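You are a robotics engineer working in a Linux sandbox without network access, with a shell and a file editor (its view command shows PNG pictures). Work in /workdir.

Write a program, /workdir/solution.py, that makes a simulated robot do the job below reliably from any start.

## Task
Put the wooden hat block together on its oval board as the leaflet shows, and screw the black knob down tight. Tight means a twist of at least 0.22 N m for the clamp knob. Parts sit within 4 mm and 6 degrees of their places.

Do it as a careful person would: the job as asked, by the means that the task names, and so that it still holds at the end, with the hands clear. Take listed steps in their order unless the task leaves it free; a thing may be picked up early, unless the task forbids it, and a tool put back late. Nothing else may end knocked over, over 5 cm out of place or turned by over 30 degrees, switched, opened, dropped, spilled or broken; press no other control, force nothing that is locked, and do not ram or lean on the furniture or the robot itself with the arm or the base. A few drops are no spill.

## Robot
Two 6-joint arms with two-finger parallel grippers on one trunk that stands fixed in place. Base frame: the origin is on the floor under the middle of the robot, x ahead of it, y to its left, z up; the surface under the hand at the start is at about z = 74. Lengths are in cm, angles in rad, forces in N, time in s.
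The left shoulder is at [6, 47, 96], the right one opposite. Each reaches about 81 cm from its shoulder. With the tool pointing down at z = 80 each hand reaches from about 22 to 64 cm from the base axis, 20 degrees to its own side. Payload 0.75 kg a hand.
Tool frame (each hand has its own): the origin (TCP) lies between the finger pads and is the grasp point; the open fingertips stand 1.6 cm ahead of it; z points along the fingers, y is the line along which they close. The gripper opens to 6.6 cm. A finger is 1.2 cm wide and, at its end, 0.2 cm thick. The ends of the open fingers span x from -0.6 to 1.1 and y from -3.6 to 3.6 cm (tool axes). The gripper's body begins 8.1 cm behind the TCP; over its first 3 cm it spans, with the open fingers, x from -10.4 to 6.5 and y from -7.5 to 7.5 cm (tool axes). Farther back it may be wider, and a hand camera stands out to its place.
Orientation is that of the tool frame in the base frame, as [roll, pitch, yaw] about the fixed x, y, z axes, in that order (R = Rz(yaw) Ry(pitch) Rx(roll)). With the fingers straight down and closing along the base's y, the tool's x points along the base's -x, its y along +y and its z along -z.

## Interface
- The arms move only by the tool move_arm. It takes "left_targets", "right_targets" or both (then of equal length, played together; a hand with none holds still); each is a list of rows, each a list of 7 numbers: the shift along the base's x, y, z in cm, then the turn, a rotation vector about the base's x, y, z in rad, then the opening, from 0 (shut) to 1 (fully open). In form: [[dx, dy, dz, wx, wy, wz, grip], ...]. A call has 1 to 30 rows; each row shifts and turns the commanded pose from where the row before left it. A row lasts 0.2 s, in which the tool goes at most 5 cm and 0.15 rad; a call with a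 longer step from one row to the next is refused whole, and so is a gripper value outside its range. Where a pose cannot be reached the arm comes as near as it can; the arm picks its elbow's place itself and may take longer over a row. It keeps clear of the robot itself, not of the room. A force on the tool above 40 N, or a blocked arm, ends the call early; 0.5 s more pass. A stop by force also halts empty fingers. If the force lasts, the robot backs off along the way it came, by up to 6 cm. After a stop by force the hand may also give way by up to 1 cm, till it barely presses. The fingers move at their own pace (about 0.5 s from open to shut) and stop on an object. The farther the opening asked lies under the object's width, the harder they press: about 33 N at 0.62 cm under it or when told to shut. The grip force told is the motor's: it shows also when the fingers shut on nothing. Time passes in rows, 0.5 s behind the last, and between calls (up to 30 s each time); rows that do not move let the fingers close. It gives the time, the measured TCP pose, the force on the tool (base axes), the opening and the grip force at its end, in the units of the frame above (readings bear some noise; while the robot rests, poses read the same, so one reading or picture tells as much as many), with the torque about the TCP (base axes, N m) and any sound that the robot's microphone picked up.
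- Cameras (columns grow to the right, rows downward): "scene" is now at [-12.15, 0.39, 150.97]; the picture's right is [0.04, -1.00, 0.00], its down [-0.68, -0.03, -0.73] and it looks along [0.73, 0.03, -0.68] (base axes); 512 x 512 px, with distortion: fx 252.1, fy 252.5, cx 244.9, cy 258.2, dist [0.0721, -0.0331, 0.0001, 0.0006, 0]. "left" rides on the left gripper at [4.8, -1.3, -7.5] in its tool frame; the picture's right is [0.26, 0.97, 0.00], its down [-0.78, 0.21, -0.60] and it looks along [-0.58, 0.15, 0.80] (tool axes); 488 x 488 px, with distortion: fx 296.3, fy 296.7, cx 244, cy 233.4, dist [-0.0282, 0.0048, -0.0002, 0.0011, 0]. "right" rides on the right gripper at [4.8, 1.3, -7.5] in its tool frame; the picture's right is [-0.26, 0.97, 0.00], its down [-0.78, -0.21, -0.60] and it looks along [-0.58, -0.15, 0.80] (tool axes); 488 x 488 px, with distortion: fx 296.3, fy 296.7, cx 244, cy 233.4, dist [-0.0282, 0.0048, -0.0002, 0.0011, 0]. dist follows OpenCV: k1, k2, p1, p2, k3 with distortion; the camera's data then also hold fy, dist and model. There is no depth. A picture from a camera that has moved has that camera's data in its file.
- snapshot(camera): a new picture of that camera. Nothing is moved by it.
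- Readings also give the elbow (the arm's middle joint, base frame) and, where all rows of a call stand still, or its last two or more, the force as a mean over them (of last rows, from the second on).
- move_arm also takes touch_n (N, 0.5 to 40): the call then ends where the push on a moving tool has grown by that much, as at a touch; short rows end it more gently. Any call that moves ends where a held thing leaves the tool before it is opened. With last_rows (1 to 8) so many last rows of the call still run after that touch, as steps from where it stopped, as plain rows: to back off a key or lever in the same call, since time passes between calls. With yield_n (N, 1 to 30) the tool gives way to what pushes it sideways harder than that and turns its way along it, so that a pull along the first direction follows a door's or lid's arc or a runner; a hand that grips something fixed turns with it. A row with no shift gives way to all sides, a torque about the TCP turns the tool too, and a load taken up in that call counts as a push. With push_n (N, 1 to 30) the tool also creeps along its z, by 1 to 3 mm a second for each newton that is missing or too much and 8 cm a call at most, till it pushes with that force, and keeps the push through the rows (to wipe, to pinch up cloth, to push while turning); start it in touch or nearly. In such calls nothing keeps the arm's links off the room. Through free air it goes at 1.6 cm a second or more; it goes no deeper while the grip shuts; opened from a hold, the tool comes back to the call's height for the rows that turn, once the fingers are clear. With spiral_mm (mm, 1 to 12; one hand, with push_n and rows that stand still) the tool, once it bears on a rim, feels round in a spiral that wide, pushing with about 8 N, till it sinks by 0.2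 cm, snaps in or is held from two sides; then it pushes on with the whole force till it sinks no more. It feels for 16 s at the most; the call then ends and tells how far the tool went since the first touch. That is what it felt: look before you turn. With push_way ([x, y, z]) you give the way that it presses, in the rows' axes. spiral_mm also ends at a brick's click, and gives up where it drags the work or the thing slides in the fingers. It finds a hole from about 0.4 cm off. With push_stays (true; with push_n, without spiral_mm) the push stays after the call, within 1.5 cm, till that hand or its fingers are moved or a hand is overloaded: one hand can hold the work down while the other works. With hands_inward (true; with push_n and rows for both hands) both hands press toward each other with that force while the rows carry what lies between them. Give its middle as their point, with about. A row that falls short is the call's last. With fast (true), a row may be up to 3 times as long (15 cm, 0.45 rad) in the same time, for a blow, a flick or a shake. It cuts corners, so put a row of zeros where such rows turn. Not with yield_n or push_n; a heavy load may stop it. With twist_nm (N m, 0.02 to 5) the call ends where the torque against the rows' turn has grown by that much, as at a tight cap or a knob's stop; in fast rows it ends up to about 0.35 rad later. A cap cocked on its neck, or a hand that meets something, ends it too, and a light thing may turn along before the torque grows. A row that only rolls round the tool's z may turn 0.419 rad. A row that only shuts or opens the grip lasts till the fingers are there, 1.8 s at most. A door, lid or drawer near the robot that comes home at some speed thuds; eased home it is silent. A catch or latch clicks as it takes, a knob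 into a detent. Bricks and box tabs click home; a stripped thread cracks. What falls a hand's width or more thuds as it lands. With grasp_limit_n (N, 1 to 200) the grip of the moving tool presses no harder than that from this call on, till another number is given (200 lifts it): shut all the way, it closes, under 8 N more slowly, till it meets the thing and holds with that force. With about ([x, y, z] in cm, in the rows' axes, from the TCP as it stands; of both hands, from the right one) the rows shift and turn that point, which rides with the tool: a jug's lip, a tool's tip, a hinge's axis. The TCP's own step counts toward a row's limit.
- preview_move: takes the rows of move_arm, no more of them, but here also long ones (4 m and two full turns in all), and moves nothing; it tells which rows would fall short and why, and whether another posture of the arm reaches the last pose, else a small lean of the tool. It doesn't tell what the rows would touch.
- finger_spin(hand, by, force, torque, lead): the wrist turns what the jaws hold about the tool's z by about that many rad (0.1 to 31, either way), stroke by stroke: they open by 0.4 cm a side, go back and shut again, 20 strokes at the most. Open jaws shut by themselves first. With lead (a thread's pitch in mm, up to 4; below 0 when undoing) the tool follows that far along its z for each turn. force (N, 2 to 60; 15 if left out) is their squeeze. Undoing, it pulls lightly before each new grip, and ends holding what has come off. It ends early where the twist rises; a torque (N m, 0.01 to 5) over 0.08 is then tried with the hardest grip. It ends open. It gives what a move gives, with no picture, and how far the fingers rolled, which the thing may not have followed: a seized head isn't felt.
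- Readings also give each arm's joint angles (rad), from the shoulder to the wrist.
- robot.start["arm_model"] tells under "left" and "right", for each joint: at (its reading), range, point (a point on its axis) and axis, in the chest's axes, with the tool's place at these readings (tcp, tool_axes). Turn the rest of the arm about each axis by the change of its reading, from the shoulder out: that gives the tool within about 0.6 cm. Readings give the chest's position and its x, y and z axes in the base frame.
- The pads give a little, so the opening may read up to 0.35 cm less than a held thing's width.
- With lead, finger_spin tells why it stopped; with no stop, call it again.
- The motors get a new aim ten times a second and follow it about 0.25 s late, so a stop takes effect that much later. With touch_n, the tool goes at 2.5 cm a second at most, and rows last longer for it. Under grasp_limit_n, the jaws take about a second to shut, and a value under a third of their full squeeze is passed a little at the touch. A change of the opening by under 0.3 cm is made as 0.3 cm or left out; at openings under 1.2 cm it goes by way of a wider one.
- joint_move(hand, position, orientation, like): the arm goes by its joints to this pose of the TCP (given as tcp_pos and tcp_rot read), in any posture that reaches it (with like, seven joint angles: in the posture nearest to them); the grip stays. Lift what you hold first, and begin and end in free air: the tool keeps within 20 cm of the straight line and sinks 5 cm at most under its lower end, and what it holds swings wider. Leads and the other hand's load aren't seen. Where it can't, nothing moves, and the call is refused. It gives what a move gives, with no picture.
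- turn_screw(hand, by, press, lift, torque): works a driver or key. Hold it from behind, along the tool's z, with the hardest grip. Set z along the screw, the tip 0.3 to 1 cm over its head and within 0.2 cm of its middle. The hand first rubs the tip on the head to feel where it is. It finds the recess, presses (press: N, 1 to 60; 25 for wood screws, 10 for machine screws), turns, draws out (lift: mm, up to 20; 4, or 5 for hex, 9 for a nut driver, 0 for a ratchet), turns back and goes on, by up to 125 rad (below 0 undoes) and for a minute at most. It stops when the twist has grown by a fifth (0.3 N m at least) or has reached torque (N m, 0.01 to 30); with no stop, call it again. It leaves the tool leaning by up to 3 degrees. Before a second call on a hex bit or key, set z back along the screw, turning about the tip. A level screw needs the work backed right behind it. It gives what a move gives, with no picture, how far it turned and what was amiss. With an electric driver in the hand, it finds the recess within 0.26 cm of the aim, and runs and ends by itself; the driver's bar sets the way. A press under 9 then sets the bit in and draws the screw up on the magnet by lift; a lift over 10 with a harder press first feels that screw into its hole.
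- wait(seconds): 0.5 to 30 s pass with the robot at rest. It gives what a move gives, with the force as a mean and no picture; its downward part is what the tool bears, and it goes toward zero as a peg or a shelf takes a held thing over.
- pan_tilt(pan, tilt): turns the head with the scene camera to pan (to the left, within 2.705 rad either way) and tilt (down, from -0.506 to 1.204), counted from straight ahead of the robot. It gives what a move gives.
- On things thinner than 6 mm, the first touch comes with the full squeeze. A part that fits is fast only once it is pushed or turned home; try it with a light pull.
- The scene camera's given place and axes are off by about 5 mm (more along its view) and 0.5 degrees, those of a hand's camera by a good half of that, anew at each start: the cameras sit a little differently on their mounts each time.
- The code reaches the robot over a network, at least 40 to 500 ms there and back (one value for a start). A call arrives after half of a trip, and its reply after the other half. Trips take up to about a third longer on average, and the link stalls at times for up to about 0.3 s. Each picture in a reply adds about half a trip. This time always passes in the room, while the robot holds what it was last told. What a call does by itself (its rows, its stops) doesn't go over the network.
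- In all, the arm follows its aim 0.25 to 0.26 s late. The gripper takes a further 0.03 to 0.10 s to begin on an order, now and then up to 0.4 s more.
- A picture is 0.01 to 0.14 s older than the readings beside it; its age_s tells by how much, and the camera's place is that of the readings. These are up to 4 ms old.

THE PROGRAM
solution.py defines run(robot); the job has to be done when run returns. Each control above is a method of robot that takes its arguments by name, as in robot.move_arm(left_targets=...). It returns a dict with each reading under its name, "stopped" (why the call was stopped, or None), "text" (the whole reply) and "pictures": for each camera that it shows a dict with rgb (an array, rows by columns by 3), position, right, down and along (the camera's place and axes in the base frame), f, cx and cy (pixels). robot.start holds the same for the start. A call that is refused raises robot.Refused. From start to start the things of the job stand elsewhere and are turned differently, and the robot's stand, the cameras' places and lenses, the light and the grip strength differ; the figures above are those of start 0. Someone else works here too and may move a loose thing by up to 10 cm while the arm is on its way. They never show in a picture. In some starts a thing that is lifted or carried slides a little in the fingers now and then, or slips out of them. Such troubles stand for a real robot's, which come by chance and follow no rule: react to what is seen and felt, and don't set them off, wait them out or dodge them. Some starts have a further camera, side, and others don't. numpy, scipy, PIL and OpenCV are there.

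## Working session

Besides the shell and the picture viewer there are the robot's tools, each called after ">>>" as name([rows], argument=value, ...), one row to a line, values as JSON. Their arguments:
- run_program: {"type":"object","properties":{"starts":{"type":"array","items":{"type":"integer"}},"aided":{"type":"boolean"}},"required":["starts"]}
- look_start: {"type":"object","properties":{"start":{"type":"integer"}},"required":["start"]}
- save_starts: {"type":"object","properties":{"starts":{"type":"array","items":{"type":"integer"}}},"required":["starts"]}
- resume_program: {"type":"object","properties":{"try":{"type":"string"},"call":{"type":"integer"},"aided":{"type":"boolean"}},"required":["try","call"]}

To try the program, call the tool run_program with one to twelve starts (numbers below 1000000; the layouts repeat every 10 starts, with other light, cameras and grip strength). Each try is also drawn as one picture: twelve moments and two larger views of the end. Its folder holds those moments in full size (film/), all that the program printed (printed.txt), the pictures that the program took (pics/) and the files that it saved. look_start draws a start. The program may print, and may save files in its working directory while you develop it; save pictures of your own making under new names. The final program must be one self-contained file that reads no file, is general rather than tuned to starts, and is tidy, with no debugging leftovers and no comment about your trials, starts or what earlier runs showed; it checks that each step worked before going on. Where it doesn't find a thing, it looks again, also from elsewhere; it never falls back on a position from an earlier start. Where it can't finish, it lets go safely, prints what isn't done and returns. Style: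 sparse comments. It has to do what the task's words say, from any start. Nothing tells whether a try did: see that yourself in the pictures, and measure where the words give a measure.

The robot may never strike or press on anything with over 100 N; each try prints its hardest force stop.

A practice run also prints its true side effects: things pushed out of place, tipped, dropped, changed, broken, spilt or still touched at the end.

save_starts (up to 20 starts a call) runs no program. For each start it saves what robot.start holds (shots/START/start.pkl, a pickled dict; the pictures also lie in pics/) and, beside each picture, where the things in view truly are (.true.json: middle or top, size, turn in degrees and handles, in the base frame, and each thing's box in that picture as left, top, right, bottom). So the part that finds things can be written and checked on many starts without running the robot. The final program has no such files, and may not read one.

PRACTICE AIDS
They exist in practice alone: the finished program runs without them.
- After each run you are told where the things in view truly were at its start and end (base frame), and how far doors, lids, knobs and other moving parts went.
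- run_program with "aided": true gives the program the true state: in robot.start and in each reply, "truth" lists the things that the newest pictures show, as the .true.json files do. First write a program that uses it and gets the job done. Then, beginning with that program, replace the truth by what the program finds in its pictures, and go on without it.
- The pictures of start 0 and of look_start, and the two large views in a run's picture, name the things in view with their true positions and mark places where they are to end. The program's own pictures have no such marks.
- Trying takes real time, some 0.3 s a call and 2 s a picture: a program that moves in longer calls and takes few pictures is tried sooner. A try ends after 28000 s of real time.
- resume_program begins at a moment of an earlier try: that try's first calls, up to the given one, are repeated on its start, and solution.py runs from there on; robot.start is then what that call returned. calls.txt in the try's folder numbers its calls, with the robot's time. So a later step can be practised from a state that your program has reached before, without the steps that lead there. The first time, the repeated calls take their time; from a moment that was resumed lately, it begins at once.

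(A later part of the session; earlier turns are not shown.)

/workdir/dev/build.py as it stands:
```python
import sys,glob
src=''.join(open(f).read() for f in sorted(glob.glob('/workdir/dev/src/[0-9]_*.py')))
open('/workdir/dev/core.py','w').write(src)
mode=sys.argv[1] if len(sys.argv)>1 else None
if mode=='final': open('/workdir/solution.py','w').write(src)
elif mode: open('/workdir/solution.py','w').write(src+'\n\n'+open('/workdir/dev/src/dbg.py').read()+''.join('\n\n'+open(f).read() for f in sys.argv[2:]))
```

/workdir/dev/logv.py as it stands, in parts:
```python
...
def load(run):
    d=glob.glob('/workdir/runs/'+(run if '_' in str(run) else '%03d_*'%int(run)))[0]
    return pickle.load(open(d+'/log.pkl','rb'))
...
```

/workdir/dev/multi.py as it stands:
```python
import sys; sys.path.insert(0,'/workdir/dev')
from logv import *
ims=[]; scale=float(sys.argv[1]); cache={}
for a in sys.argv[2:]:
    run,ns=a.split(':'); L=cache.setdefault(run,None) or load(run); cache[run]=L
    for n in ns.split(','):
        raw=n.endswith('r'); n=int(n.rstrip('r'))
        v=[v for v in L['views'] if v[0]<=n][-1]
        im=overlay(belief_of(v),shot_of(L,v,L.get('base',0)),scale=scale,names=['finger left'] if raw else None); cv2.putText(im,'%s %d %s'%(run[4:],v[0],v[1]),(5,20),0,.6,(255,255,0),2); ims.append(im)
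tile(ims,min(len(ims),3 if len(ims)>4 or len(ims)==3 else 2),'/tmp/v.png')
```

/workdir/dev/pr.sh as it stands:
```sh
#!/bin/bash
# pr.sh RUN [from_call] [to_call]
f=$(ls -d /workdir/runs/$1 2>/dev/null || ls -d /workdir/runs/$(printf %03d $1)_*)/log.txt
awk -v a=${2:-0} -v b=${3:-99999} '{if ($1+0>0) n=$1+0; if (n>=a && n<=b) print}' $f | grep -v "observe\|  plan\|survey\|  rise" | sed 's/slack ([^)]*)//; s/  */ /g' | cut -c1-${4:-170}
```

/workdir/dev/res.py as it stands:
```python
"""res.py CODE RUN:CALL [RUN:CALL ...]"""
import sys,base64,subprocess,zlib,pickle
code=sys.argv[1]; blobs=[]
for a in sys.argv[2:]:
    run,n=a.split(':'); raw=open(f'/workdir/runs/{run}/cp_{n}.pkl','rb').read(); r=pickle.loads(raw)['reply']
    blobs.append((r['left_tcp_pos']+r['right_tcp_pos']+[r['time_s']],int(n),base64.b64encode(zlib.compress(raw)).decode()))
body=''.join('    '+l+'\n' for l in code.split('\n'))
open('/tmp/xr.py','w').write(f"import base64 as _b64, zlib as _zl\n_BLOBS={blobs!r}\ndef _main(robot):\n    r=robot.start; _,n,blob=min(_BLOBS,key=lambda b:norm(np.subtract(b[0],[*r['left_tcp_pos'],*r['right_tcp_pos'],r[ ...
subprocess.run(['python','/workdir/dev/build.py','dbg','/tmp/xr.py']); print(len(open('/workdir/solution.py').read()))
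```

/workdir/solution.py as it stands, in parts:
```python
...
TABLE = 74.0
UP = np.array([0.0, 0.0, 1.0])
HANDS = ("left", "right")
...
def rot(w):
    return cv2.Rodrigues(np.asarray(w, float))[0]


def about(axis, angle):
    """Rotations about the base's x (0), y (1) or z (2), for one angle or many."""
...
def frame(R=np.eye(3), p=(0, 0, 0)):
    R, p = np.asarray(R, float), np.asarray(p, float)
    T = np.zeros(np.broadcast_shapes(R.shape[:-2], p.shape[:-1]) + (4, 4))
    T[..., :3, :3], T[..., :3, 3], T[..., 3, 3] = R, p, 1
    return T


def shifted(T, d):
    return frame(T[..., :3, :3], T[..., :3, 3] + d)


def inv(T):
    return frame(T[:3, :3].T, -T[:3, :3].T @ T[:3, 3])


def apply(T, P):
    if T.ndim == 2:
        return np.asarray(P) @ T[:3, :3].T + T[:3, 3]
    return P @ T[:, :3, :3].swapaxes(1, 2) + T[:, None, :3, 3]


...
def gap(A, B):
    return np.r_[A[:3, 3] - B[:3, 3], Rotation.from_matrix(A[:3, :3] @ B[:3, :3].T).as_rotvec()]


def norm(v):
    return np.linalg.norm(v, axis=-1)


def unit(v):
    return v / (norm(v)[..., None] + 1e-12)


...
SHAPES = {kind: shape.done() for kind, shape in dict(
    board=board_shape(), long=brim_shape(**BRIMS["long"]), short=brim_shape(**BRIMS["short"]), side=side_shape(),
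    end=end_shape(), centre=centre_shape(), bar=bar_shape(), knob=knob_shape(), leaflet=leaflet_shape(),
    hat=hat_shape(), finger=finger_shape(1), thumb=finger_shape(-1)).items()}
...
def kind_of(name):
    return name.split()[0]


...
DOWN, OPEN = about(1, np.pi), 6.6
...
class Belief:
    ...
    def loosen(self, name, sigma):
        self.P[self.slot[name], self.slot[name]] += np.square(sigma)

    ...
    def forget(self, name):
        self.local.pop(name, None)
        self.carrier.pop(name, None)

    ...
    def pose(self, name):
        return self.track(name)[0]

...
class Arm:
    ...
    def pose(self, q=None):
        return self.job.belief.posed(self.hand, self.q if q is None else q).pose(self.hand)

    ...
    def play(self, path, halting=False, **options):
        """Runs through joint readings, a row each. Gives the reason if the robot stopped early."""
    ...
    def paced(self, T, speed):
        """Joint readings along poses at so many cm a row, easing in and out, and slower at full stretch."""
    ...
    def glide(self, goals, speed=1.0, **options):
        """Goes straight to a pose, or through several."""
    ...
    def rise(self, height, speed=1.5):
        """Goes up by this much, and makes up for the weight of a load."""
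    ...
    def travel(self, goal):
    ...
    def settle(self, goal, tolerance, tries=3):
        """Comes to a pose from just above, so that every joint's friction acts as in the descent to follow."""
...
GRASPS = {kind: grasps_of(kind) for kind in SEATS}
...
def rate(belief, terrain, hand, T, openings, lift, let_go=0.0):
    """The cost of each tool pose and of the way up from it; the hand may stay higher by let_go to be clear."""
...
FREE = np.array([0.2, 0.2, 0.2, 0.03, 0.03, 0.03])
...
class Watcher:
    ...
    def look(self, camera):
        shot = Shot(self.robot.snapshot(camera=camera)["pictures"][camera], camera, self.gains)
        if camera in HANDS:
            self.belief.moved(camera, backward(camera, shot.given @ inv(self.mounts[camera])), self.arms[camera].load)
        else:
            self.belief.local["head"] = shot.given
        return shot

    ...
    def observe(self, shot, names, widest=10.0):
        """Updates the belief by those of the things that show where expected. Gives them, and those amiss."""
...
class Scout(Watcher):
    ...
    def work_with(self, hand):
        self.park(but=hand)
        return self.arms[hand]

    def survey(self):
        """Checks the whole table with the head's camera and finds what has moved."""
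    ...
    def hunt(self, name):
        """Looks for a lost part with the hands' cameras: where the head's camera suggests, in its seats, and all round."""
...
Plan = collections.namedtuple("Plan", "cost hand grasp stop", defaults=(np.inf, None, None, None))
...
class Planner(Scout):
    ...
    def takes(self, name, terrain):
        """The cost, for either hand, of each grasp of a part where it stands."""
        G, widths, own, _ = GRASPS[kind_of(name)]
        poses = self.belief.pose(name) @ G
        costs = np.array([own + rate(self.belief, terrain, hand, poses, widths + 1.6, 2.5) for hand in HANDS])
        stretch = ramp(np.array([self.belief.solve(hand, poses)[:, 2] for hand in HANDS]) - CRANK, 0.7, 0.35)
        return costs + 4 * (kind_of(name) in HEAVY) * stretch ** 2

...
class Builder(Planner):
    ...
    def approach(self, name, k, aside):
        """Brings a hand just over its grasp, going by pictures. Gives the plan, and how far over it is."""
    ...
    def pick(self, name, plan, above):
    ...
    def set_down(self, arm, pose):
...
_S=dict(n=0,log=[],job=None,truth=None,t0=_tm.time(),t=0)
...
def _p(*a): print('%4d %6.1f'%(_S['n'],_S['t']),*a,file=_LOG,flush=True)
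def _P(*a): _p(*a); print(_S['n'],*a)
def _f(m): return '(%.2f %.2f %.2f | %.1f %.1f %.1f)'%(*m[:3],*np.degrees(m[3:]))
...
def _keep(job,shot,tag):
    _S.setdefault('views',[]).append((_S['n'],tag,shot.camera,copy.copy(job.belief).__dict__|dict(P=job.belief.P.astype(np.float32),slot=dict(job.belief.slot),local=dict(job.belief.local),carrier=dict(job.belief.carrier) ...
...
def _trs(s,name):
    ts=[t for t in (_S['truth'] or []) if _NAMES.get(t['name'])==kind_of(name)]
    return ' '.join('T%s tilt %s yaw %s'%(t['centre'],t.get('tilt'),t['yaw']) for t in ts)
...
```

>>> resume_program(try="036_start14", call=345, aided=true)

```text
start 14: the program ran to its end; ended at 968 s after 122 calls; force stops 0; side effects: hb knob is still touched; picture: runs/037_start14/film.png
truly, at the start (base frame, cm): block board middle [45.5, 0.0, 80.8], turned -90.0 degrees; long brim piece middle [31.5, 30.1, 75.1], turned -80.0 degrees; long brim piece middle [30.7, -33.7, 75.1], turned -92.0 degrees; short brim piece middle [48.3, 49.7, 75.1], turned -9.0 degrees; short brim piece middle [45.2, -25.1, 75.1], turned -180.0 degrees; crown side piece middle [59.4, 34.0, 78.6], turned -106.0 degrees; crown side piece middle [61.3, -39.1, 78.6], turned 95.0 degrees; crown end piece middle [58.4, 19.4, 78.2], turned -79.0 degrees; crown end piece middle [59.3, -20.7, 78.2], turned -103.0 degrees; centre block middle [34.6, -50.4, 78.2], turned -20.0 degrees; dark crease bar middle [46.0, 24.2, 75.0], turned -129.0 degrees; clamp knob middle [42.4, 35.6, 75.0], turned -167.0 degrees
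truly, at the end (base frame, cm): block board middle [45.2, 0.4, 80.8], turned -90.0 degrees; long brim piece middle [36.4, 0.5, 76.9], turned -90.0 degrees; long brim piece middle [54.0, 0.4, 76.9], turned 90.0 degrees; short brim piece middle [45.2, 11.1, 76.9], turned 90.0 degrees; short brim piece middle [45.1, -10.3, 76.9], turned -90.0 degrees; crown side piece middle [40.0, 0.3, 80.4], turned -90.0 degrees; crown side piece middle [50.4, 0.3, 80.4], turned 89.0 degrees; crown end piece middle [45.1, 7.0, 80.0], turned 89.0 degrees; crown end piece middle [45.0, -6.3, 80.0], turned -90.0 degrees; dark crease bar middle [45.3, 0.3, 85.2], turned -90.0 degrees; clamp knob middle [45.1, 0.6, 90.3], turned -31.0 degrees; leaflet middle [76.3, -5.0, 87.3], turned -96.0 degrees
367 RESULT b (0, 0) (0.01 0.04 0.81 | 0.6 -0.5 -0.4) [[45.5, 0.0, 80.8]]
377 RESULT b (0.15, -0.1) (0.37 0.27 1.40 | -0.1 0.7 1.4) [[45.5, 0.0, 80.8]]
388 RESULT b (-0.1, -0.2) (-0.01 0.06 0.79 | 0.7 -0.5 -0.7) [[45.5, 0.0, 80.8]]
404 RESULT b (-0.4, -0.1) (-0.03 0.06 0.78 | -0.1 0.1 0.5) [[45.5, 0.0, 80.8]]
412 RESULT b (0.1, 0.3) (-0.05 0.08 0.74 | 0.5 0.2 -1.1) [[45.5, 0.0, 80.8]]
423 RESULT o (0, 0) (-0.00 0.08 0.77 | 0.0 -0.1 0.4) [[45.3, 0.2, 80.8]]
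434 RESULT o (0.15, -0.1) (0.30 -0.26 1.38 | -0.2 0.9 0.5) [[45.2, 0.4, 80.8]]
445 RESULT o (-0.1, -0.2) (0.04 -0.34 1.37 | -0.1 1.0 0.3) [[45.2, 0.4, 80.8]]
456 RESULT o (-0.4, -0.1) (-0.23 -0.26 1.37 | -0.1 1.3 0.4) [[45.2, 0.4, 80.8]]
465 RESULT o (0.1, 0.3) (0.05 0.16 1.03 | -0.8 -0.8 0.1) [[45.2, 0.4, 80.8]]
467 END t 968 real 1239 cpu 22
```

```bash
cd /workdir/dev; ./pr.sh 037_start14 355 470 230 | grep -v "settle\|grip\|CHECK" | awk '/held/{h=$0; next} /glide/{print h; print; next} {print}' | sed 's/in hand ([^)]*)//' | cut -c1-250 | head -70
```

```text
 356 710.9 glide (-0.22 0.11 0.00 | 0.3 0.5 0.2) F [3.8, -2.1, -4.9]
 363 728.7 held knob 1 w 3.48  9 miss (-0.09 -0.08 2.90 | -0.1 0.1 -0.0)
 364 731.1 glide (-0.01 -0.07 0.35 | -0.3 0.1 -0.2) F [0.5, -0.5, 5.1]
 366 734.9 SPIRAL 3.8 [-4.2, 4.7, 0.6]
 367 734.9 RESULT b (0, 0) (0.01 0.04 0.81 | 0.6 -0.5 -0.4) [[45.5, 0.0, 80.8]]
 367 734.9 held knob 1 w 3.48  7 miss (0.01 0.04 0.81 | 0.6 -0.5 -0.4)
 368 737.7 glide (-0.02 -0.23 0.98 | -0.7 -0.2 0.2) F [1.5, -0.8, -4.3]
 373 747.8 held knob 1 w 3.48  9 miss (0.11 -0.22 2.78 | -0.3 0.2 0.1)
 374 750.4 glide (0.04 -0.03 0.39 | -0.3 -0.4 0.0) F [0.9, -1.2, 5.2]
 376 767.5 NOTE move_arm ['the left tool went since the first touch: [-0.61, 0.03, -0.02]']
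 376 767.5 SPIRAL 17.1 [10.2, -7.2, 8.3]
 377 767.5 RESULT b (0.15, -0.1) (0.37 0.27 1.40 | -0.1 0.7 1.4) [[45.5, 0.0, 80.8]]
 377 767.5 held knob 1 w 3.48  8 miss (0.37 0.27 1.40 | -0.1 0.7 1.4)
 378 769.9 glide (-1.34 -0.13 -1.58 | 1.9 1.6 -1.0) F [1.0, -0.6, -4.7]
 377 767.5 held knob 1 w 3.48  8 miss (0.37 0.27 1.40 | -0.1 0.7 1.4)
 379 771.1 glide (-0.37 0.02 -0.37 | 0.6 0.4 -0.1) F [0.6, -0.5, -4.1]
 384 781.1 held knob 1 w 3.48  9 miss (-0.13 -0.25 2.63 | 0.0 -0.1 0.0)
 385 783.7 glide (0.09 -0.14 0.39 | -0.5 -0.1 -0.0) F [0.6, 0.0, 4.8]
 387 793.0 SPIRAL 9.3 [-3.9, 3.7, 0.2]
 388 793.0 RESULT b (-0.1, -0.2) (-0.01 0.06 0.79 | 0.7 -0.5 -0.7) [[45.5, 0.0, 80.8]]
 388 793.0 held knob 1 w 3.50  7 miss (-0.01 0.06 0.79 | 0.7 -0.5 -0.7)
 389 795.7 glide (1.34 0.46 0.58 | -0.5 -0.8 1.3) F [0.7, -0.1, -3.7]
 400 821.0 held knob 1 w 3.48  9 miss (-0.38 -0.32 2.94 | -0.0 0.1 -0.3)
 401 825.2 glide (0.20 -0.00 0.36 | -0.4 0.0 0.6) F [4.8, -2.8, 9.6]
 403 839.2 SPIRAL 14.0 [-3.6, 3.4, 0.8]
 404 839.2 RESULT b (-0.4, -0.1) (-0.03 0.06 0.78 | -0.1 0.1 0.5) [[45.5, 0.0, 80.8]]
 404 839.2 held knob 1 w 3.48  9 miss (-0.03 0.06 0.78 | -0.1 0.1 0.5)
 405 841.5 glide (-0.14 0.01 -0.54 | 0.9 0.7 0.2) F [0.5, -1.5, -4.6]
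 408 845.1 held knob 1 w 3.48  9 miss (0.13 0.24 2.72 | 0.0 -0.4 -0.2)
 409 847.6 glide (0.12 0.01 0.25 | 0.3 0.0 0.2) F [1.3, -1.0, 3.2]
 411 865.6 NOTE move_arm ['the left tool went since the first touch: [0.02, -0.01, -0.12]']
 411 865.6 SPIRAL 18.0 [0.6, -0.5, 1.2]
 412 865.6 RESULT b (0.1, 0.3) (-0.05 0.08 0.74 | 0.5 0.2 -1.1) [[45.5, 0.0, 80.8]]
 412 865.6 held knob 1 w 3.46  9 miss (-0.05 0.08 0.74 | 0.5 0.2 -1.1)
 413 869.6 glide (-0.88 0.45 -1.85 | 2.3 2.2 -1.0) F [0.0, -0.7, -4.9]
 412 865.6 held knob 1 w 3.46  9 miss (-0.05 0.08 0.74 | 0.5 0.2 -1.1)
 414 870.8 glide (-0.35 0.02 -0.49 | 1.1 0.3 -0.7) F [0.0, -0.1, -3.8]
 418 877.6 held knob 1 w 3.43  9 miss (-0.07 -0.01 2.92 | -0.5 0.7 0.1)
 419 880.1 glide (-0.04 -0.08 0.59 | -0.6 0.2 0.2) F [0.2, -0.2, 11.2]
 421 883.5 RUB 0 (0.11 0.13 1.06 | 0.1 0.1 0.0) [4.5, -3.9, -1.5]
 422 886.5 RUB 1 (0.02 0.18 0.80 | 0.3 0.2 0.1) [9.6, -9.6, 0.6]
 423 886.5 RESULT o (0, 0) (-0.00 0.08 0.77 | 0.0 -0.1 0.4) [[45.3, 0.2, 80.8]]
 423 886.5 held knob 1 w 3.43  9 miss (-0.00 0.08 0.77 | 0.0 -0.1 0.4)
 424 888.7 glide (-0.25 0.10 -0.58 | 0.8 0.7 -0.1) F [0.8, -0.6, -4.3]
 427 892.2 held knob 1 w 3.43  9 miss (0.18 -0.14 2.74 | -0.2 0.1 0.0)
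 428 894.8 glide (0.10 -0.13 0.63 | -0.6 -0.1 -0.1) F [2.8, -2.4, 8.5]
 430 899.9 RUB 0 (0.05 -0.09 1.40 | -0.1 0.8 0.3) [7.9, -8.1, 3.4]
 431 902.9 RUB 1 (0.10 -0.07 1.39 | -0.1 0.7 0.2) [9.1, -8.0, 1.2]
 432 905.9 RUB 2 (0.31 -0.14 1.39 | -0.0 0.9 0.4) [9.0, -7.8, 3.0]
 433 909.1 RUB 3 (0.32 -0.16 1.39 | -0.0 0.9 0.4) [8.0, -6.8, 1.6]
 434 909.1 RESULT o (0.15, -0.1) (0.30 -0.26 1.38 | -0.2 0.9 0.5) [[45.2, 0.4, 80.8]]
 434 909.1 held knob 1 w 3.43  8 miss (0.30 -0.26 1.38 | -0.2 0.9 0.5)
 435 911.3 glide (-0.26 0.10 -0.50 | 0.8 0.7 0.0) F [1.8, -1.2, -4.2]
 438 914.8 held knob 1 w 3.43  9 miss (-0.09 -0.28 2.70 | -0.1 0.3 0.2)
 439 917.4 glide (0.10 -0.13 0.61 | -1.0 -0.2 0.2) F [3.5, -1.9, 8.3]
 441 920.8 RUB 0 (-0.25 -0.19 1.36 | 0.1 0.8 0.2) [9.3, -8.8, 2.0]
 442 923.8 RUB 1 (-0.06 -0.14 1.34 | 0.1 0.6 0.4) [9.1, -8.7, 1.9]
 443 926.8 RUB 2 (0.02 -0.18 1.35 | 0.1 1.0 0.4) [9.6, -8.7, 2.4]
 444 929.8 RUB 3 (0.07 -0.23 1.33 | 0.1 0.9 0.2) [9.4, -9.1, 2.0]
 445 929.8 RESULT o (-0.1, -0.2) (0.04 -0.34 1.37 | -0.1 1.0 0.3) [[45.2, 0.4, 80.8]]
 445 929.8 held knob 1 w 3.43  9 miss (0.04 -0.34 1.37 | -0.1 1.0 0.3)
 446 931.9 glide (-0.32 0.06 -0.51 | 0.7 0.8 0.2) F [1.2, -1.8, -4.7]
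 449 935.5 held knob 1 w 3.43  9 miss (-0.40 -0.12 2.96 | -0.3 0.5 -0.1)
 450 938.0 glide (0.14 -0.18 0.64 | -0.7 0.1 0.6) F [4.7, -2.8, 9.7]
 452 941.4 RUB 0 (-0.58 -0.08 1.39 | 0.1 0.6 0.0) [7.2, -7.6, 2.4]
 453 944.4 RUB 1 (-0.47 -0.09 1.39 | 0.1 0.9 0.2) [9.9, -8.9, 1.5]
 454 947.5 RUB 2 (-0.35 -0.09 1.39 | -0.0 0.6 0.1) [9.0, -8.9, 2.6]
 455 950.5 RUB 3 (-0.19 -0.18 1.37 | 0.1 0.9 0.4) [6.9, -6.5, 0.5]
 456 950.5 RESULT o (-0.4, -0.1) (-0.23 -0.26 1.37 | -0.1 1.3 0.4) [[45.2, 0.4, 80.8]]
```

```bash
cd /workdir/dev; python - <<'E'
import pickle,numpy as np
d=pickle.load(open('/workdir/runs/037_start14/log.pkl','rb')); L=d['log']; b=d['base']
for n in (366,376,387,403,411):
    c,k,r=L[n-b]; print(n,c,k if n==366 else '',r['stopped']); print([l for l in r['text'].split('\n') if not l.startswith(('right','chest','head','left_joint','left_elb','left_mom','left_gr'))])
    print('  before',L[n-b-2][2]['left_tcp_pos'])
E
```

```text
366 move_arm {'left_targets': [[0, 0, 0, 0, 0, 0, 0], [0, 0, 0, 0, 0, 0, 0]], 'push_n': 6, 'spiral_mm': 6, 'push_way': [0, 0, -1]} stopped in row 2 (left hand): it sank and bears again, or is held from two sides; the commanded pose is now the measured one
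['time_s: 734.9', 'left_tcp_pos: [45.42, 0.24, 89.53]', 'left_tcp_rot: [-3.096, -0.41, -1.606]', 'left_force: [-4.2, 4.7, 0.6]', 'left_mean force: [-2.16, 2.24, 7.86]', "left joints allow a turn about the tool's z of: [5.236, -0.698]", 'the left tool went since the first touch: [-0.06, 0.01, -0.55]', 'stopped in row 2 (left hand): it sank and bears again, or is held from two sides; the commanded pose is now the measured one']
  before [45.5, 0.22, 90.1]
376 move_arm  None
['time_s: 767.5', 'left_tcp_pos: [44.98, 0.49, 90.12]', 'left_tcp_rot: [-3.068, -0.427, -1.592]', 'left_force: [10.2, -7.2, 8.3]', 'left_mean force: [0.49, -0.33, 8.22]', "left joints allow a turn about the tool's z of: [5.236, -0.698]", 'the left tool went since the first touch: [-0.61, 0.03, -0.02]']
  before [45.56, 0.47, 90.14]
387 move_arm  stopped in row 2 (left hand): it sank and bears again, or is held from two sides; the commanded pose is now the measured one
['time_s: 793.0', 'left_tcp_pos: [45.43, 0.29, 89.51]', 'left_tcp_rot: [-3.082, -0.431, -1.62]', 'left_force: [-3.9, 3.7, 0.2]', 'left_mean force: [0.02, 0.13, 8.04]', "left joints allow a turn about the tool's z of: [5.236, -0.873]", 'the left tool went since the first touch: [-0.43, 0.07, -0.63]', 'stopped in row 2 (left hand): it sank and bears again, or is held from two sides; the commanded pose is now the measured one']
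  before [45.82, 0.2, 90.15]
403 move_arm  stopped in row 2 (left hand): it sank and bears again, or is held from two sides; the commanded pose is now the measured one
['time_s: 839.2', 'left_tcp_pos: [45.42, 0.39, 89.53]', 'left_tcp_rot: [-3.065, -0.466, -1.586]', 'left_force: [-3.6, 3.4, 0.8]', 'left_mean force: [1.44, -1.25, 8.05]', "left joints allow a turn about the tool's z of: [5.236, -0.698]", 'the left tool went since the first touch: [-0.65, 0.22, -0.61]', 'stopped in row 2 (left hand): it sank and bears again, or is held from two sides; the commanded pose is now the measured one']
  before [46.05, 0.13, 90.12]
411 move_arm  None
['time_s: 865.6', 'left_tcp_pos: [45.47, 0.47, 89.42]', 'left_tcp_rot: [-3.076, -0.49, -1.597]', 'left_force: [0.6, -0.5, 1.2]', 'left_mean force: [0.89, -1.04, 7.73]', "left joints allow a turn about the tool's z of: [5.061, -0.873]", 'the left tool went since the first touch: [0.02, -0.01, -0.12]']
  before [45.34, 0.46, 90.04]
```

```bash
cd /workdir/dev; ./pr.sh 036_start29 135 290 200 | grep -v "settle\|grip\|CHECK" | awk '/held/{h=$0; if (g) {print; g=0; h=""}; next} /glide/{ if (h!="") print h; h=""; g=1; next} {print}' | sed 's/in hand ([^)]*)//' | cut -c1-150 | head -60
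```

```text
 136 312.2 PICK short 1 1 4.18 right at [0.9 1.6 1. ] lean -40 (48.8 -28.6 74.0 168) 
 140 318.0 held short 1 w 4.64  0 miss 
 144 329.8 TROUBLE ('the board is not where it was',) ['<module>', 'run', 'run', 'work', 'advance', 'step', 'insert'] [('short 1', '(50.1 3.8 79.2 -91
 144 329.8 held short 1 w 4.64  0 miss (0.54 -0.39 3.44 | -0.7 -1.4 -1.3)
 148 338.4 held short 1 w 4.64  2 miss 
 156 356.1 AUDIT () set() long2(-0.09 -0.07 0.01 | -0.0 -0.0 -0.0) long1(0.04 0.03 -0.00 | 0.0 0.0 0.3)
 160 365.9 inspect short 2 (43.8 40.7 74.0 179)
 163 371.2 PICK short 2 1 0.59 left at [1. 0. 1.] lean 20 (43.8 40.7 74.0 179) 
 168 379.8 held short 2 w 4.64  0 miss 
 175 402.9 held short 2 w 4.59  0 miss (0.03 0.03 3.25 | -0.0 0.0 0.1)
 177 405.7 held short 2 w 4.59  0 miss (0.03 0.15 1.52 | -0.0 0.0 0.2)
 180 409.6 held short 2 w 4.61  0 miss (0.10 0.16 1.47 | -0.1 1.2 0.2)
 183 412.8 held short 2 w 4.61  0 miss (0.13 0.31 3.91 | 0.1 1.0 0.0)
 192 433.9 held short 2 w 4.61  0 miss (0.13 0.03 3.33 | 0.3 -0.3 -0.0)
 194 436.6 held short 2 w 4.61  0 miss (0.20 0.13 1.69 | 0.1 -0.6 0.0)
 196 438.6 held short 2 w 4.61  0 miss (0.03 0.04 3.11 | -0.3 -0.2 -0.1)
 200 445.9 held short 2 w 4.61  0 miss (0.08 0.08 3.31 | 0.2 -0.1 -0.2)
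 202 448.7 held short 2 w 4.61  1 miss (0.05 0.19 1.48 | 0.2 -0.1 0.1)
 205 452.5 held short 2 w 4.61  1 miss (0.10 0.22 1.44 | 0.0 0.4 0.2)
 207 454.5 held short 2 w 4.61  0 miss (-0.15 0.10 3.21 | -0.3 1.1 0.3)
 212 465.1 held short 2 w 4.57  0 miss (0.14 0.16 3.50 | 0.1 -0.8 -0.6)
 214 467.9 held short 2 w 4.57  1 miss (0.30 0.60 1.98 | 3.6 -0.4 -0.1)
 216 469.9 held short 2 w 4.57  0 miss (0.12 0.52 3.15 | 3.6 0.2 -0.2)
 221 480.5 held short 2 w 4.57  0 miss (-0.12 0.08 3.24 | 0.0 0.1 -0.2)
 223 483.2 held short 2 w 4.57  1 miss (0.09 0.31 1.94 | 3.5 -0.5 0.1)
 225 485.2 held short 2 w 4.57  0 miss (-0.12 0.17 3.17 | 3.2 0.2 -0.0)
 233 502.8 held short 2 w 4.57  0 miss (0.11 0.07 3.34 | 0.4 0.0 -0.0)
 235 505.6 held short 2 w 4.57  0 miss (0.05 0.13 1.58 | 0.0 0.3 -0.1)
 238 509.5 held short 2 w 4.61  0 miss (0.09 0.14 1.55 | -0.1 2.0 -0.4)
 240 511.4 held short 2 w 4.61  0 miss (-0.16 -0.05 3.02 | -0.6 3.1 -0.3)
 240 511.4 TROUBLE ('the short brim piece does not go in',) ['<module>', 'run', 'run', 'work', 'advance', 'step', 'insert'] [('short 2', '(50.5 4.5 78
 243 518.5 held short 2 w 4.61  2 miss 
 253 542.4 AUDIT () set() long2(-0.09 -0.06 0.01 | -0.0 -0.0 0.1) long1(-0.01 -0.05 -0.00 | 0.0 0.0 0.1)
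 258 555.5 inspect short 2 (43.8 37.5 74.0 -30)
 261 560.8 PICK short 2 1 0.59 left at [1. 0. 1.] lean 20 (43.8 37.5 74.0 -30) 
 267 572.7 held short 2 w 4.64  2 miss 
 274 594.1 held short 2 w 4.64  0 miss (0.02 0.04 3.26 | 0.4 0.1 0.1)
 276 596.9 held short 2 w 4.64  0 miss (0.00 0.14 1.05 | 0.3 0.1 0.2)
 279 600.8 held short 2 w 4.64  2 miss (0.02 0.16 0.10 | -0.1 -0.2 0.1)
 282 604.7 GAUGE short 2 True (0.04 0.10 0.01 | -0.0 -0.0 0.1) T(0.05 0.10 0.00 | tilt 0 yaw 0) board:1.00/69 long1:1.00/37 short2:0.95/211
 287 621.1 inspect short 1 (34.9 -1.4 74.0 0)
 290 626.6 PICK short 1 0 0.01 left at [1. 0. 1.] lean 0 (34.9 -1.4 74.0 0) 
```

```bash
cd /workdir/dev; python multi.py 1.0 036_start29:144,190,200,680 036_start20:473 036_start21:377
```

```text
(no output)
```

View /tmp/v.png

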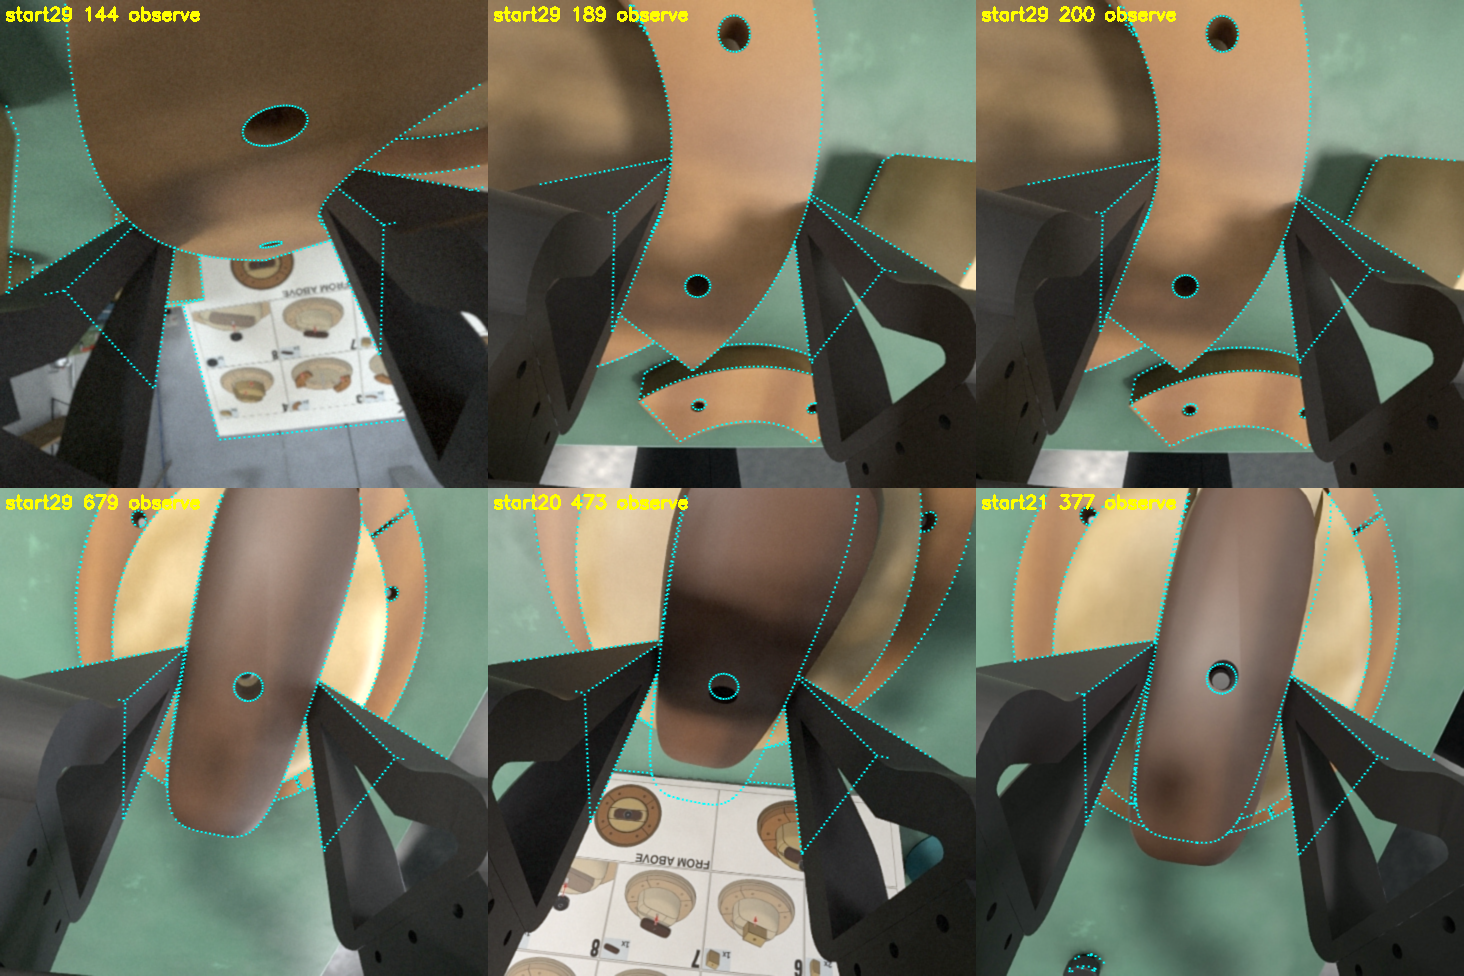

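```bash
cd /workdir/dev; for s in 22 23 20; do grep -B3 "PICK side" /workdir/runs/036_start$s/log.txt | grep PICK | head -1; n=$(grep "PICK side" /workdir/runs/036_start$s/log.txt | head -1 | awk '{print $1}'); awk -v n=$n '$1<n && /survey/ {s=$0} $1<n && /CHECKPOINT/ {c=$1} END {print c; print s}' /workdir/runs/036_start$s/log.txt; done
```

```text
 155  317.8 PICK side 1 1  3.92 left at [2.  0.2 6.1] lean 15 (55.6 54.8 74.0 2) 
141
 143  296.5 survey leaflet(80.6 10.5 74.0 -76) hat(83.6 52.5 74.0 0) board(42.3 6.7 74.2 4) side1(57.1 47.2 74.0 2) end1(54.2 27.8 74.0 -20) end2(71.5 -25.8 74.0 9) side2(52.3 -27.0 74.0 94) bar1(54.3 36.9 74.0 5) centre1(45.8 -45.0 74.0 142) knob1(34.9 53.4 74.0 1) 
 166  342.3 PICK side 2 0  5.76 left at [0.  0.1 6.1] lean 10 (62.5 35.0 74.0 -79) stop (61.2 37.2 74.0 90)
159
 161  328.2 survey leaflet(83.6 9.0 74.0 -88) hat(83.6 48.0 74.0 0) board(48.5 4.6 74.2 89) side1(65.4 -30.7 74.0 -150) side2(62.7 35.0 74.0 -79) centre1(54.1 -43.0 74.0 163) knob1(43.2 48.1 74.0 -1) end1(53.6 -17.8 74.0 -92) bar1(53.1 33.0 74.0 89) end2(69.3 20.9 74.0 -78) 
 192  433.4 PICK side 2 1  5.36 right at [0.  0.1 6.1] lean 0 (51.6 -21.5 74.0 -75) stop (40.7 -10.4 74.0 -30)
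185
 187  417.5 survey leaflet(79.1 9.0 74.0 -88) hat(79.1 52.5 74.0 0) board(46.6 9.4 74.2 170) side1(61.9 46.9 74.0 -94) end1(53.6 31.0 74.0 -46) side2(52.0 -21.7 74.0 -74) bar1(49.0 58.8 74.0 14) end2(62.6 -12.6 74.0 -22) knob1(44.2 50.3 74.0 1) centre1(41.7 -42.4 74.0 79) 
```

```bash
cd /workdir/dev; cat > /tmp/code.py <<'E'
def touchers(name,d,inset,leans):
    T,shape=job.belief.pose(name),SHAPES[kind_of(name)]
    y=T[:3,:3]@np.cross(d,UP); y=np.array([y,-y]); x=unit(np.cross(UP,y))
    R=np.stack([x,y,np.cross(x,y)],-1)[:,None]@about(1,leans)
    return R.reshape(-1,3,3)
def best(paths,opening,name):
    terrain=job.terrain(name); n,m=paths.shape[:2]
    costs=np.array([rate(job.belief,terrain,h,paths.reshape(-1,4,4),opening,1.0).reshape(n,m).max(1) for h in HANDS])
    side,i=np.unravel_index(costs.argmin(),costs.shape); _p('BEST',costs.min(),HANDS[side],paths[i,0,:3,2]); return HANDS[side],i,costs.min()
def go(hand,name,T,opening):
    arm=job.work_with(hand); arm.opening=opening; before=job.belief.pose(name)
    arm.travel(shifted(T,3*UP)); job.belief.loosen(name,FREE); job.observe(job.look(hand),[name])
    fix=job.belief.pose(name)@inv(before); arm.settle(shifted(fix@T,1.2*UP),.2); return arm,fix
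TIP=np.array([.38,0,1.6])
def rock(name,inset=.9,press=.7,opening=3.5):
    T,shape=job.belief.pose(name),SHAPES[kind_of(name)]
    D=np.array([(1,0,0),(-1,0,0),(0,1,0),(0,-1,0)],float); d=D[np.argmax(D@T[2,:3])]
    top,pivot=d*(shape.A@d).max()+inset*UP,d*(shape.A@d).min()
    axis=np.cross(UP,d); angle=np.arctan2(T[2,:3]@d,T[2,2])-.25
    r=(top-pivot); r=r*(1-press/norm(r))
    P=apply(T,np.array([pivot+rot(axis*t)@r for t in np.linspace(0,angle,12)]))
    u=unit(T[:3,2]*(1,1,0)); R=touchers(name,d,inset,np.radians(np.arange(-45,46,5))); R=R[R[:,:,2]@u>-.05]
    P=np.r_[P,[P[-1]-3*u+.5*UP]]
    paths=frame(R[:,None],P[None]-(R@TIP)[:,None]); hand,i,c=best(paths[:,::4],opening,name)
    if not np.isfinite(c): return _P('NO ROCK')
    arm,fix=go(hand,name,paths[i,0],opening); path=fix@paths[i]
    arm.glide(path[0],.4)
    for a,b in ((0,4),(4,8),(8,12)):
        arm.play(arm.paced(path[max(a-1,0):b],.35)); _p('ROCK',b,_f(gap(arm.pose(),arm.pose(arm.aim))),job.reply[hand+'_force']); job.look(hand); _keep(job,_S['shot'],'rock'); _p(_trs(job,name))
    arm.glide(path[-1],.5); job.belief.forget(name); arm.rise(12); job.look(hand); _keep(job,_S['shot'],'rock'); _P('ROCKED',name,d,_trs(job,name)); job.last_seen[name]=P[-2,:2]
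def drag(name,move,turn,press=.7,opening=4.5):
    T,shape=job.belief.pose(name),SHAPES[kind_of(name)]
    D=np.array([(1,0,0),(-1,0,0),(0,1,0),(0,-1,0)],float); d=D[np.argmax(D@T[2,:3])]
    top=apply(T,d*((shape.A@d).max()-press)+4.2*UP); R=touchers(name,d,0,np.radians(np.arange(-45,46,5)))
    t=np.linspace(0,1,8); RR=about(2,turn*t)[None]@R[:,None]
    paths=frame(RR,top+t[:,None]*np.r_[move,0]-RR@TIP); hand,i,c=best(paths[:,::7],opening,name)
    if not np.isfinite(c): return _P('NO DRAG')
    arm,fix=go(hand,name,paths[i,0],opening); path=fix@paths[i]; a=_trs(job,name)
    arm.glide(path[0],.4); arm.play(arm.paced(path,.6)); _p('DRAG',_f(gap(arm.pose(),arm.pose(arm.aim))),job.reply[hand+'_force'])
    job.belief.forget(name); arm.rise(6); job.look(hand); _keep(job,_S['shot'],'drag'); _P('DRAGGED',move,turn,a,'->',_trs(job,name)); job.last_seen[name]=path[-1,:2,3]
def knock(name,d):
    T=job.belief.pose(name); u=T[:3,:3]@d; y=np.cross(UP,u); y=np.array([y,-y]); R=(np.stack([np.cross(UP,y),y,0*y-UP],-1)[:,None]@about(1,np.radians(np.arange(-30,31,5)))).reshape(-1,3,3)
    P=T[:3,3]+np.array([-4.8*u+7.6*UP,3*u+7.2*UP]); paths=frame(R[:,None],P[None]-(R@TIP)[:,None]); hand,i,c=best(paths,2.5,name)
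    arm=job.work_with(hand); arm.opening=2.5; arm.travel(shifted(paths[i,0],4*UP)); arm.glide(paths[i],.7); job.belief.forget(name); arm.rise(6); job.last_seen[name]=P[1,:2]
    job.look(hand); _P('KNOCKED',_trs(job,name))
def find(name):
    job.dropped.add(name); job.survey(); job.hunt(name)
def place(name,xy,yaw):
    stop=frame(about(2,np.radians(yaw)),(*xy,TABLE)); G,w,own,sq=GRASPS[kind_of(name)]
    def plan(*a):
        t=job.terrain(name); c=job.takes(name,t)+np.array([rate(job.belief,t,h,stop@G,OPEN,3) for h in HANDS]); s,i=np.unravel_index(c.argmin(),c.shape); return Plan(c[s,i],HANDS[s],i,stop)
    job.plan=plan; p,above=job.approach(name,0,False); job.set_down(job.pick(name,p,above),stop); del job.plan
job.survey()
name='side 2'
for yaw,d in ((90,(0,-1,0)),(-60,(0,1,0))):
    place(name,(40,-25),yaw); knock(name,np.array(d,float)); find(name)
    drag(name,(-4,0),0); find(name)
    if name in job.dropped: drag(name,(3,0),.5 if yaw<0 else -.5); find(name)
    for press in (.7,1.1):
        if name in job.dropped: rock(name,press=press); find(name)
    if name in job.dropped: break
name='centre 1'
place(name,(38,-45),90); knock(name,np.array((0,-1.,0))); find(name)
drag(name,(-3,-3),.3); find(name)
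for inset in (.9,1.6):
    if name in job.dropped: rock(name,inset); find(name)
E
python res.py "$(cat /tmp/code.py)" 036_start22:141; python -c "import ast;ast.parse(open('/workdir/solution.py').read())"
```

```text
500721
```

>>> resume_program(try="036_start22", call=141, aided=true)

```text
start 22: the program ran to its end; ended at 565 s after 124 calls; force stops 5, the hardest at 49 N; side effects: none; picture: runs/038_start22/film.png
truly, at the start (base frame, cm): block board middle [42.1, 6.5, 80.8], turned -177.0 degrees; long brim piece middle [30.0, 37.1, 75.1], turned -87.0 degrees; long brim piece middle [30.7, -24.6, 75.1], turned -87.0 degrees; short brim piece middle [41.6, 31.4, 75.1], turned 173.0 degrees; short brim piece middle [41.8, -21.8, 75.1], turned 176.0 degrees; crown side piece middle [57.0, 46.8, 78.6], turned 2.0 degrees; crown side piece middle [51.7, -27.1, 78.6], turned 94.0 degrees; crown end piece middle [54.1, 27.5, 78.2], turned -19.0 degrees; crown end piece middle [70.7, -25.9, 78.2], turned 12.0 degrees; centre block middle [45.2, -44.8, 78.2], turned -38.0 degrees; dark crease bar middle [54.3, 36.6, 75.0], turned 5.0 degrees; clamp knob middle [35.4, 53.5, 75.0], turned 75.0 degrees
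truly, at the end (base frame, cm): block board middle [42.1, 6.5, 80.8], turned -177.0 degrees; long brim piece middle [41.5, 15.3, 76.9], turned -176.0 degrees; long brim piece middle [42.6, -2.2, 76.9], turned 4.0 degrees; short brim piece middle [52.8, 7.2, 76.9], turned 3.0 degrees; short brim piece middle [31.5, 6.0, 76.9], turned -176.0 degrees; crown side piece middle [57.0, 46.8, 78.6], turned 2.0 degrees; crown side piece middle [42.4, -22.8, 78.6], turned -79.0 degrees; crown end piece middle [54.1, 27.5, 78.2], turned -19.0 degrees; crown end piece middle [70.7, -25.9, 78.2], turned 12.0 degrees; centre block middle [45.6, -45.6, 78.2], turned -89.0 degrees; dark crease bar middle [54.3, 36.6, 75.0], turned 5.0 degrees; clamp knob middle [35.4, 53.5, 75.0], turned 75.0 degrees
173 KNOCKED T[57.0, 46.8, 78.6] tilt 0 yaw 2.0 T[46.4, -25.0, 78.6] tilt 0 yaw 90.0
175 HUNT side 2
185 DRAGGED (-4, 0) 0 T[57.0, 46.8, 78.6] tilt 0 yaw 2.0 T[45.9, -26.2, 78.6] tilt 0 yaw 95.0 -> T[57.0, 46.8, 78.6] tilt 0 yaw 2.0 T[45.8, -26.8, 78.6] tilt 0 yaw 98.0
187 HUNT side 2
210 KNOCKED T[57.0, 46.8, 78.6] tilt 0 yaw 2.0 T[44.7, -22.8, 78.6] tilt 0 yaw -61.0
212 HUNT side 2
222 DRAGGED (-4, 0) 0 T[57.0, 46.8, 78.6] tilt 0 yaw 2.0 T[44.5, -22.7, 78.6] tilt 0 yaw -62.0 -> T[57.0, 46.8, 78.6] tilt 0 yaw 2.0 T[42.4, -22.8, 78.6] tilt 0 yaw -79.0
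225 HUNT side 2
247 KNOCKED T[43.7, -45.4, 78.2] tilt 0 yaw -90.0
249 HUNT centre 1
260 DRAGGED (-3, -3) 0.3 T[45.4, -45.6, 78.2] tilt 0 yaw -89.0 -> T[45.6, -45.6, 78.2] tilt 0 yaw -89.0
263 HUNT centre 1
265 END t 565 real 494 cpu 29
```

```bash
cd /workdir/dev; python - <<'E'
s=open('/tmp/code.py').read()
s=s.replace("P=T[:3,3]+np.array([-4.8*u+7.6*UP,3*u+7.2*UP])","P=T[:3,3]+np.array([a*u+b*UP for a,b in ((-4.8,6.0),(-2.7,6.0),(-1.2,7.4),(.5,8.2),(2.5,8.5),(4.5,8.3))])")
s=s.replace("arm.glide(paths[i],.7)","arm.glide(paths[i,0],.7); arm.play(arm.paced(paths[i],.7))").replace("job.last_seen[name]=P[1,:2]","job.last_seen[name]=P[-1,:2]")
s=s.replace("    drag(name,(-4,0),0); find(name)","    if name in job.dropped: drag(name,(-4,0),0); find(name)").replace("\ndrag(name,(-3,-3),.3); find(name)","\nif name in job.dropped: drag(name,(-3,-3),.3); find(name)")
open('/tmp/code.py','w').write(s)
E
python res.py "$(cat /tmp/code.py)" 036_start22:141; python -c "import ast;ast.parse(open('/workdir/solution.py').read())"
```

```text
500865
```

>>> resume_program(try="036_start22", call=141, aided=true)

```text
start 22: the program ran to its end; ended at 715 s after 200 calls; force stops 0; side effects: none; picture: runs/039_start22/film.png
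truly, at the start (base frame, cm): block board middle [42.1, 6.5, 80.8], turned -177.0 degrees; long brim piece middle [30.0, 37.1, 75.1], turned -87.0 degrees; long brim piece middle [30.7, -24.6, 75.1], turned -87.0 degrees; short brim piece middle [41.6, 31.4, 75.1], turned 173.0 degrees; short brim piece middle [41.8, -21.8, 75.1], turned 176.0 degrees; crown side piece middle [57.0, 46.8, 78.6], turned 2.0 degrees; crown side piece middle [51.7, -27.1, 78.6], turned 94.0 degrees; crown end piece middle [54.1, 27.5, 78.2], turned -19.0 degrees; crown end piece middle [70.7, -25.9, 78.2], turned 12.0 degrees; centre block middle [45.2, -44.8, 78.2], turned -38.0 degrees; dark crease bar middle [54.3, 36.6, 75.0], turned 5.0 degrees; clamp knob middle [35.4, 53.5, 75.0], turned 75.0 degrees
truly, at the end (base frame, cm): block board middle [42.1, 6.5, 80.8], turned -177.0 degrees; long brim piece middle [41.5, 15.3, 76.9], turned -176.0 degrees; long brim piece middle [42.6, -2.2, 76.9], turned 4.0 degrees; short brim piece middle [52.8, 7.2, 76.9], turned 3.0 degrees; short brim piece middle [31.5, 6.0, 76.9], turned -176.0 degrees; crown side piece middle [57.0, 46.8, 78.6], turned 2.0 degrees; crown side piece middle [45.4, -22.2, 78.6], turned -61.0 degrees; crown end piece middle [54.1, 27.5, 78.2], turned -19.0 degrees; crown end piece middle [70.7, -25.9, 78.2], turned 12.0 degrees; centre block middle [43.5, -48.5, 76.4], turned -78.0 degrees; dark crease bar middle [54.3, 36.6, 75.0], turned 5.0 degrees; clamp knob middle [35.4, 53.5, 75.0], turned 75.0 degrees; felt hat middle [79.7, 48.0, 79.6], turned 0.0 degrees
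174 KNOCKED T[57.0, 46.8, 78.6] tilt 0 yaw 2.0 T[47.3, -25.2, 78.6] tilt 0 yaw 90.0
176 HUNT side 2
201 KNOCKED T[57.0, 46.8, 78.6] tilt 0 yaw 2.0 T[45.4, -22.2, 78.6] tilt 0 yaw -61.0
203 HUNT side 2
226 KNOCKED T[46.3, -45.7, 76.4] tilt 90 yaw -90.0
228 HUNT centre 1
237 DRAGGED (-3, -3) 0.3 T[46.3, -45.7, 76.4] tilt 90 yaw -90.0 -> T[43.8, -48.4, 76.4] tilt 90 yaw -78.0
239 HUNT centre 1
267 ROCKED centre 1 [0. 1. 0.] T[43.6, -48.4, 76.4] tilt 90 yaw -79.0
269 HUNT centre 1
292 ROCKED centre 1 [0. 1. 0.] T[43.5, -48.5, 76.4] tilt 90 yaw -78.0
294 HUNT centre 1
Traceback (most recent call last):
  File "solution.py", line 2259, in run
    try: _main(_Rec(robot))
  File "solution.py", line 2336, in _main
    if name in job.dropped: rock(name,inset); find(name)
  File "solution.py", line 2317, in find
    job.dropped.add(name); job.survey(); job.hunt(name)
  File "solution.py", line 1590, in hunt
    raise Trouble(f"a {title(name)} is nowhere to be seen")
<run_path>.Trouble: a centre block is nowhere to be seen

341 END t 714 real 405 cpu 77
```

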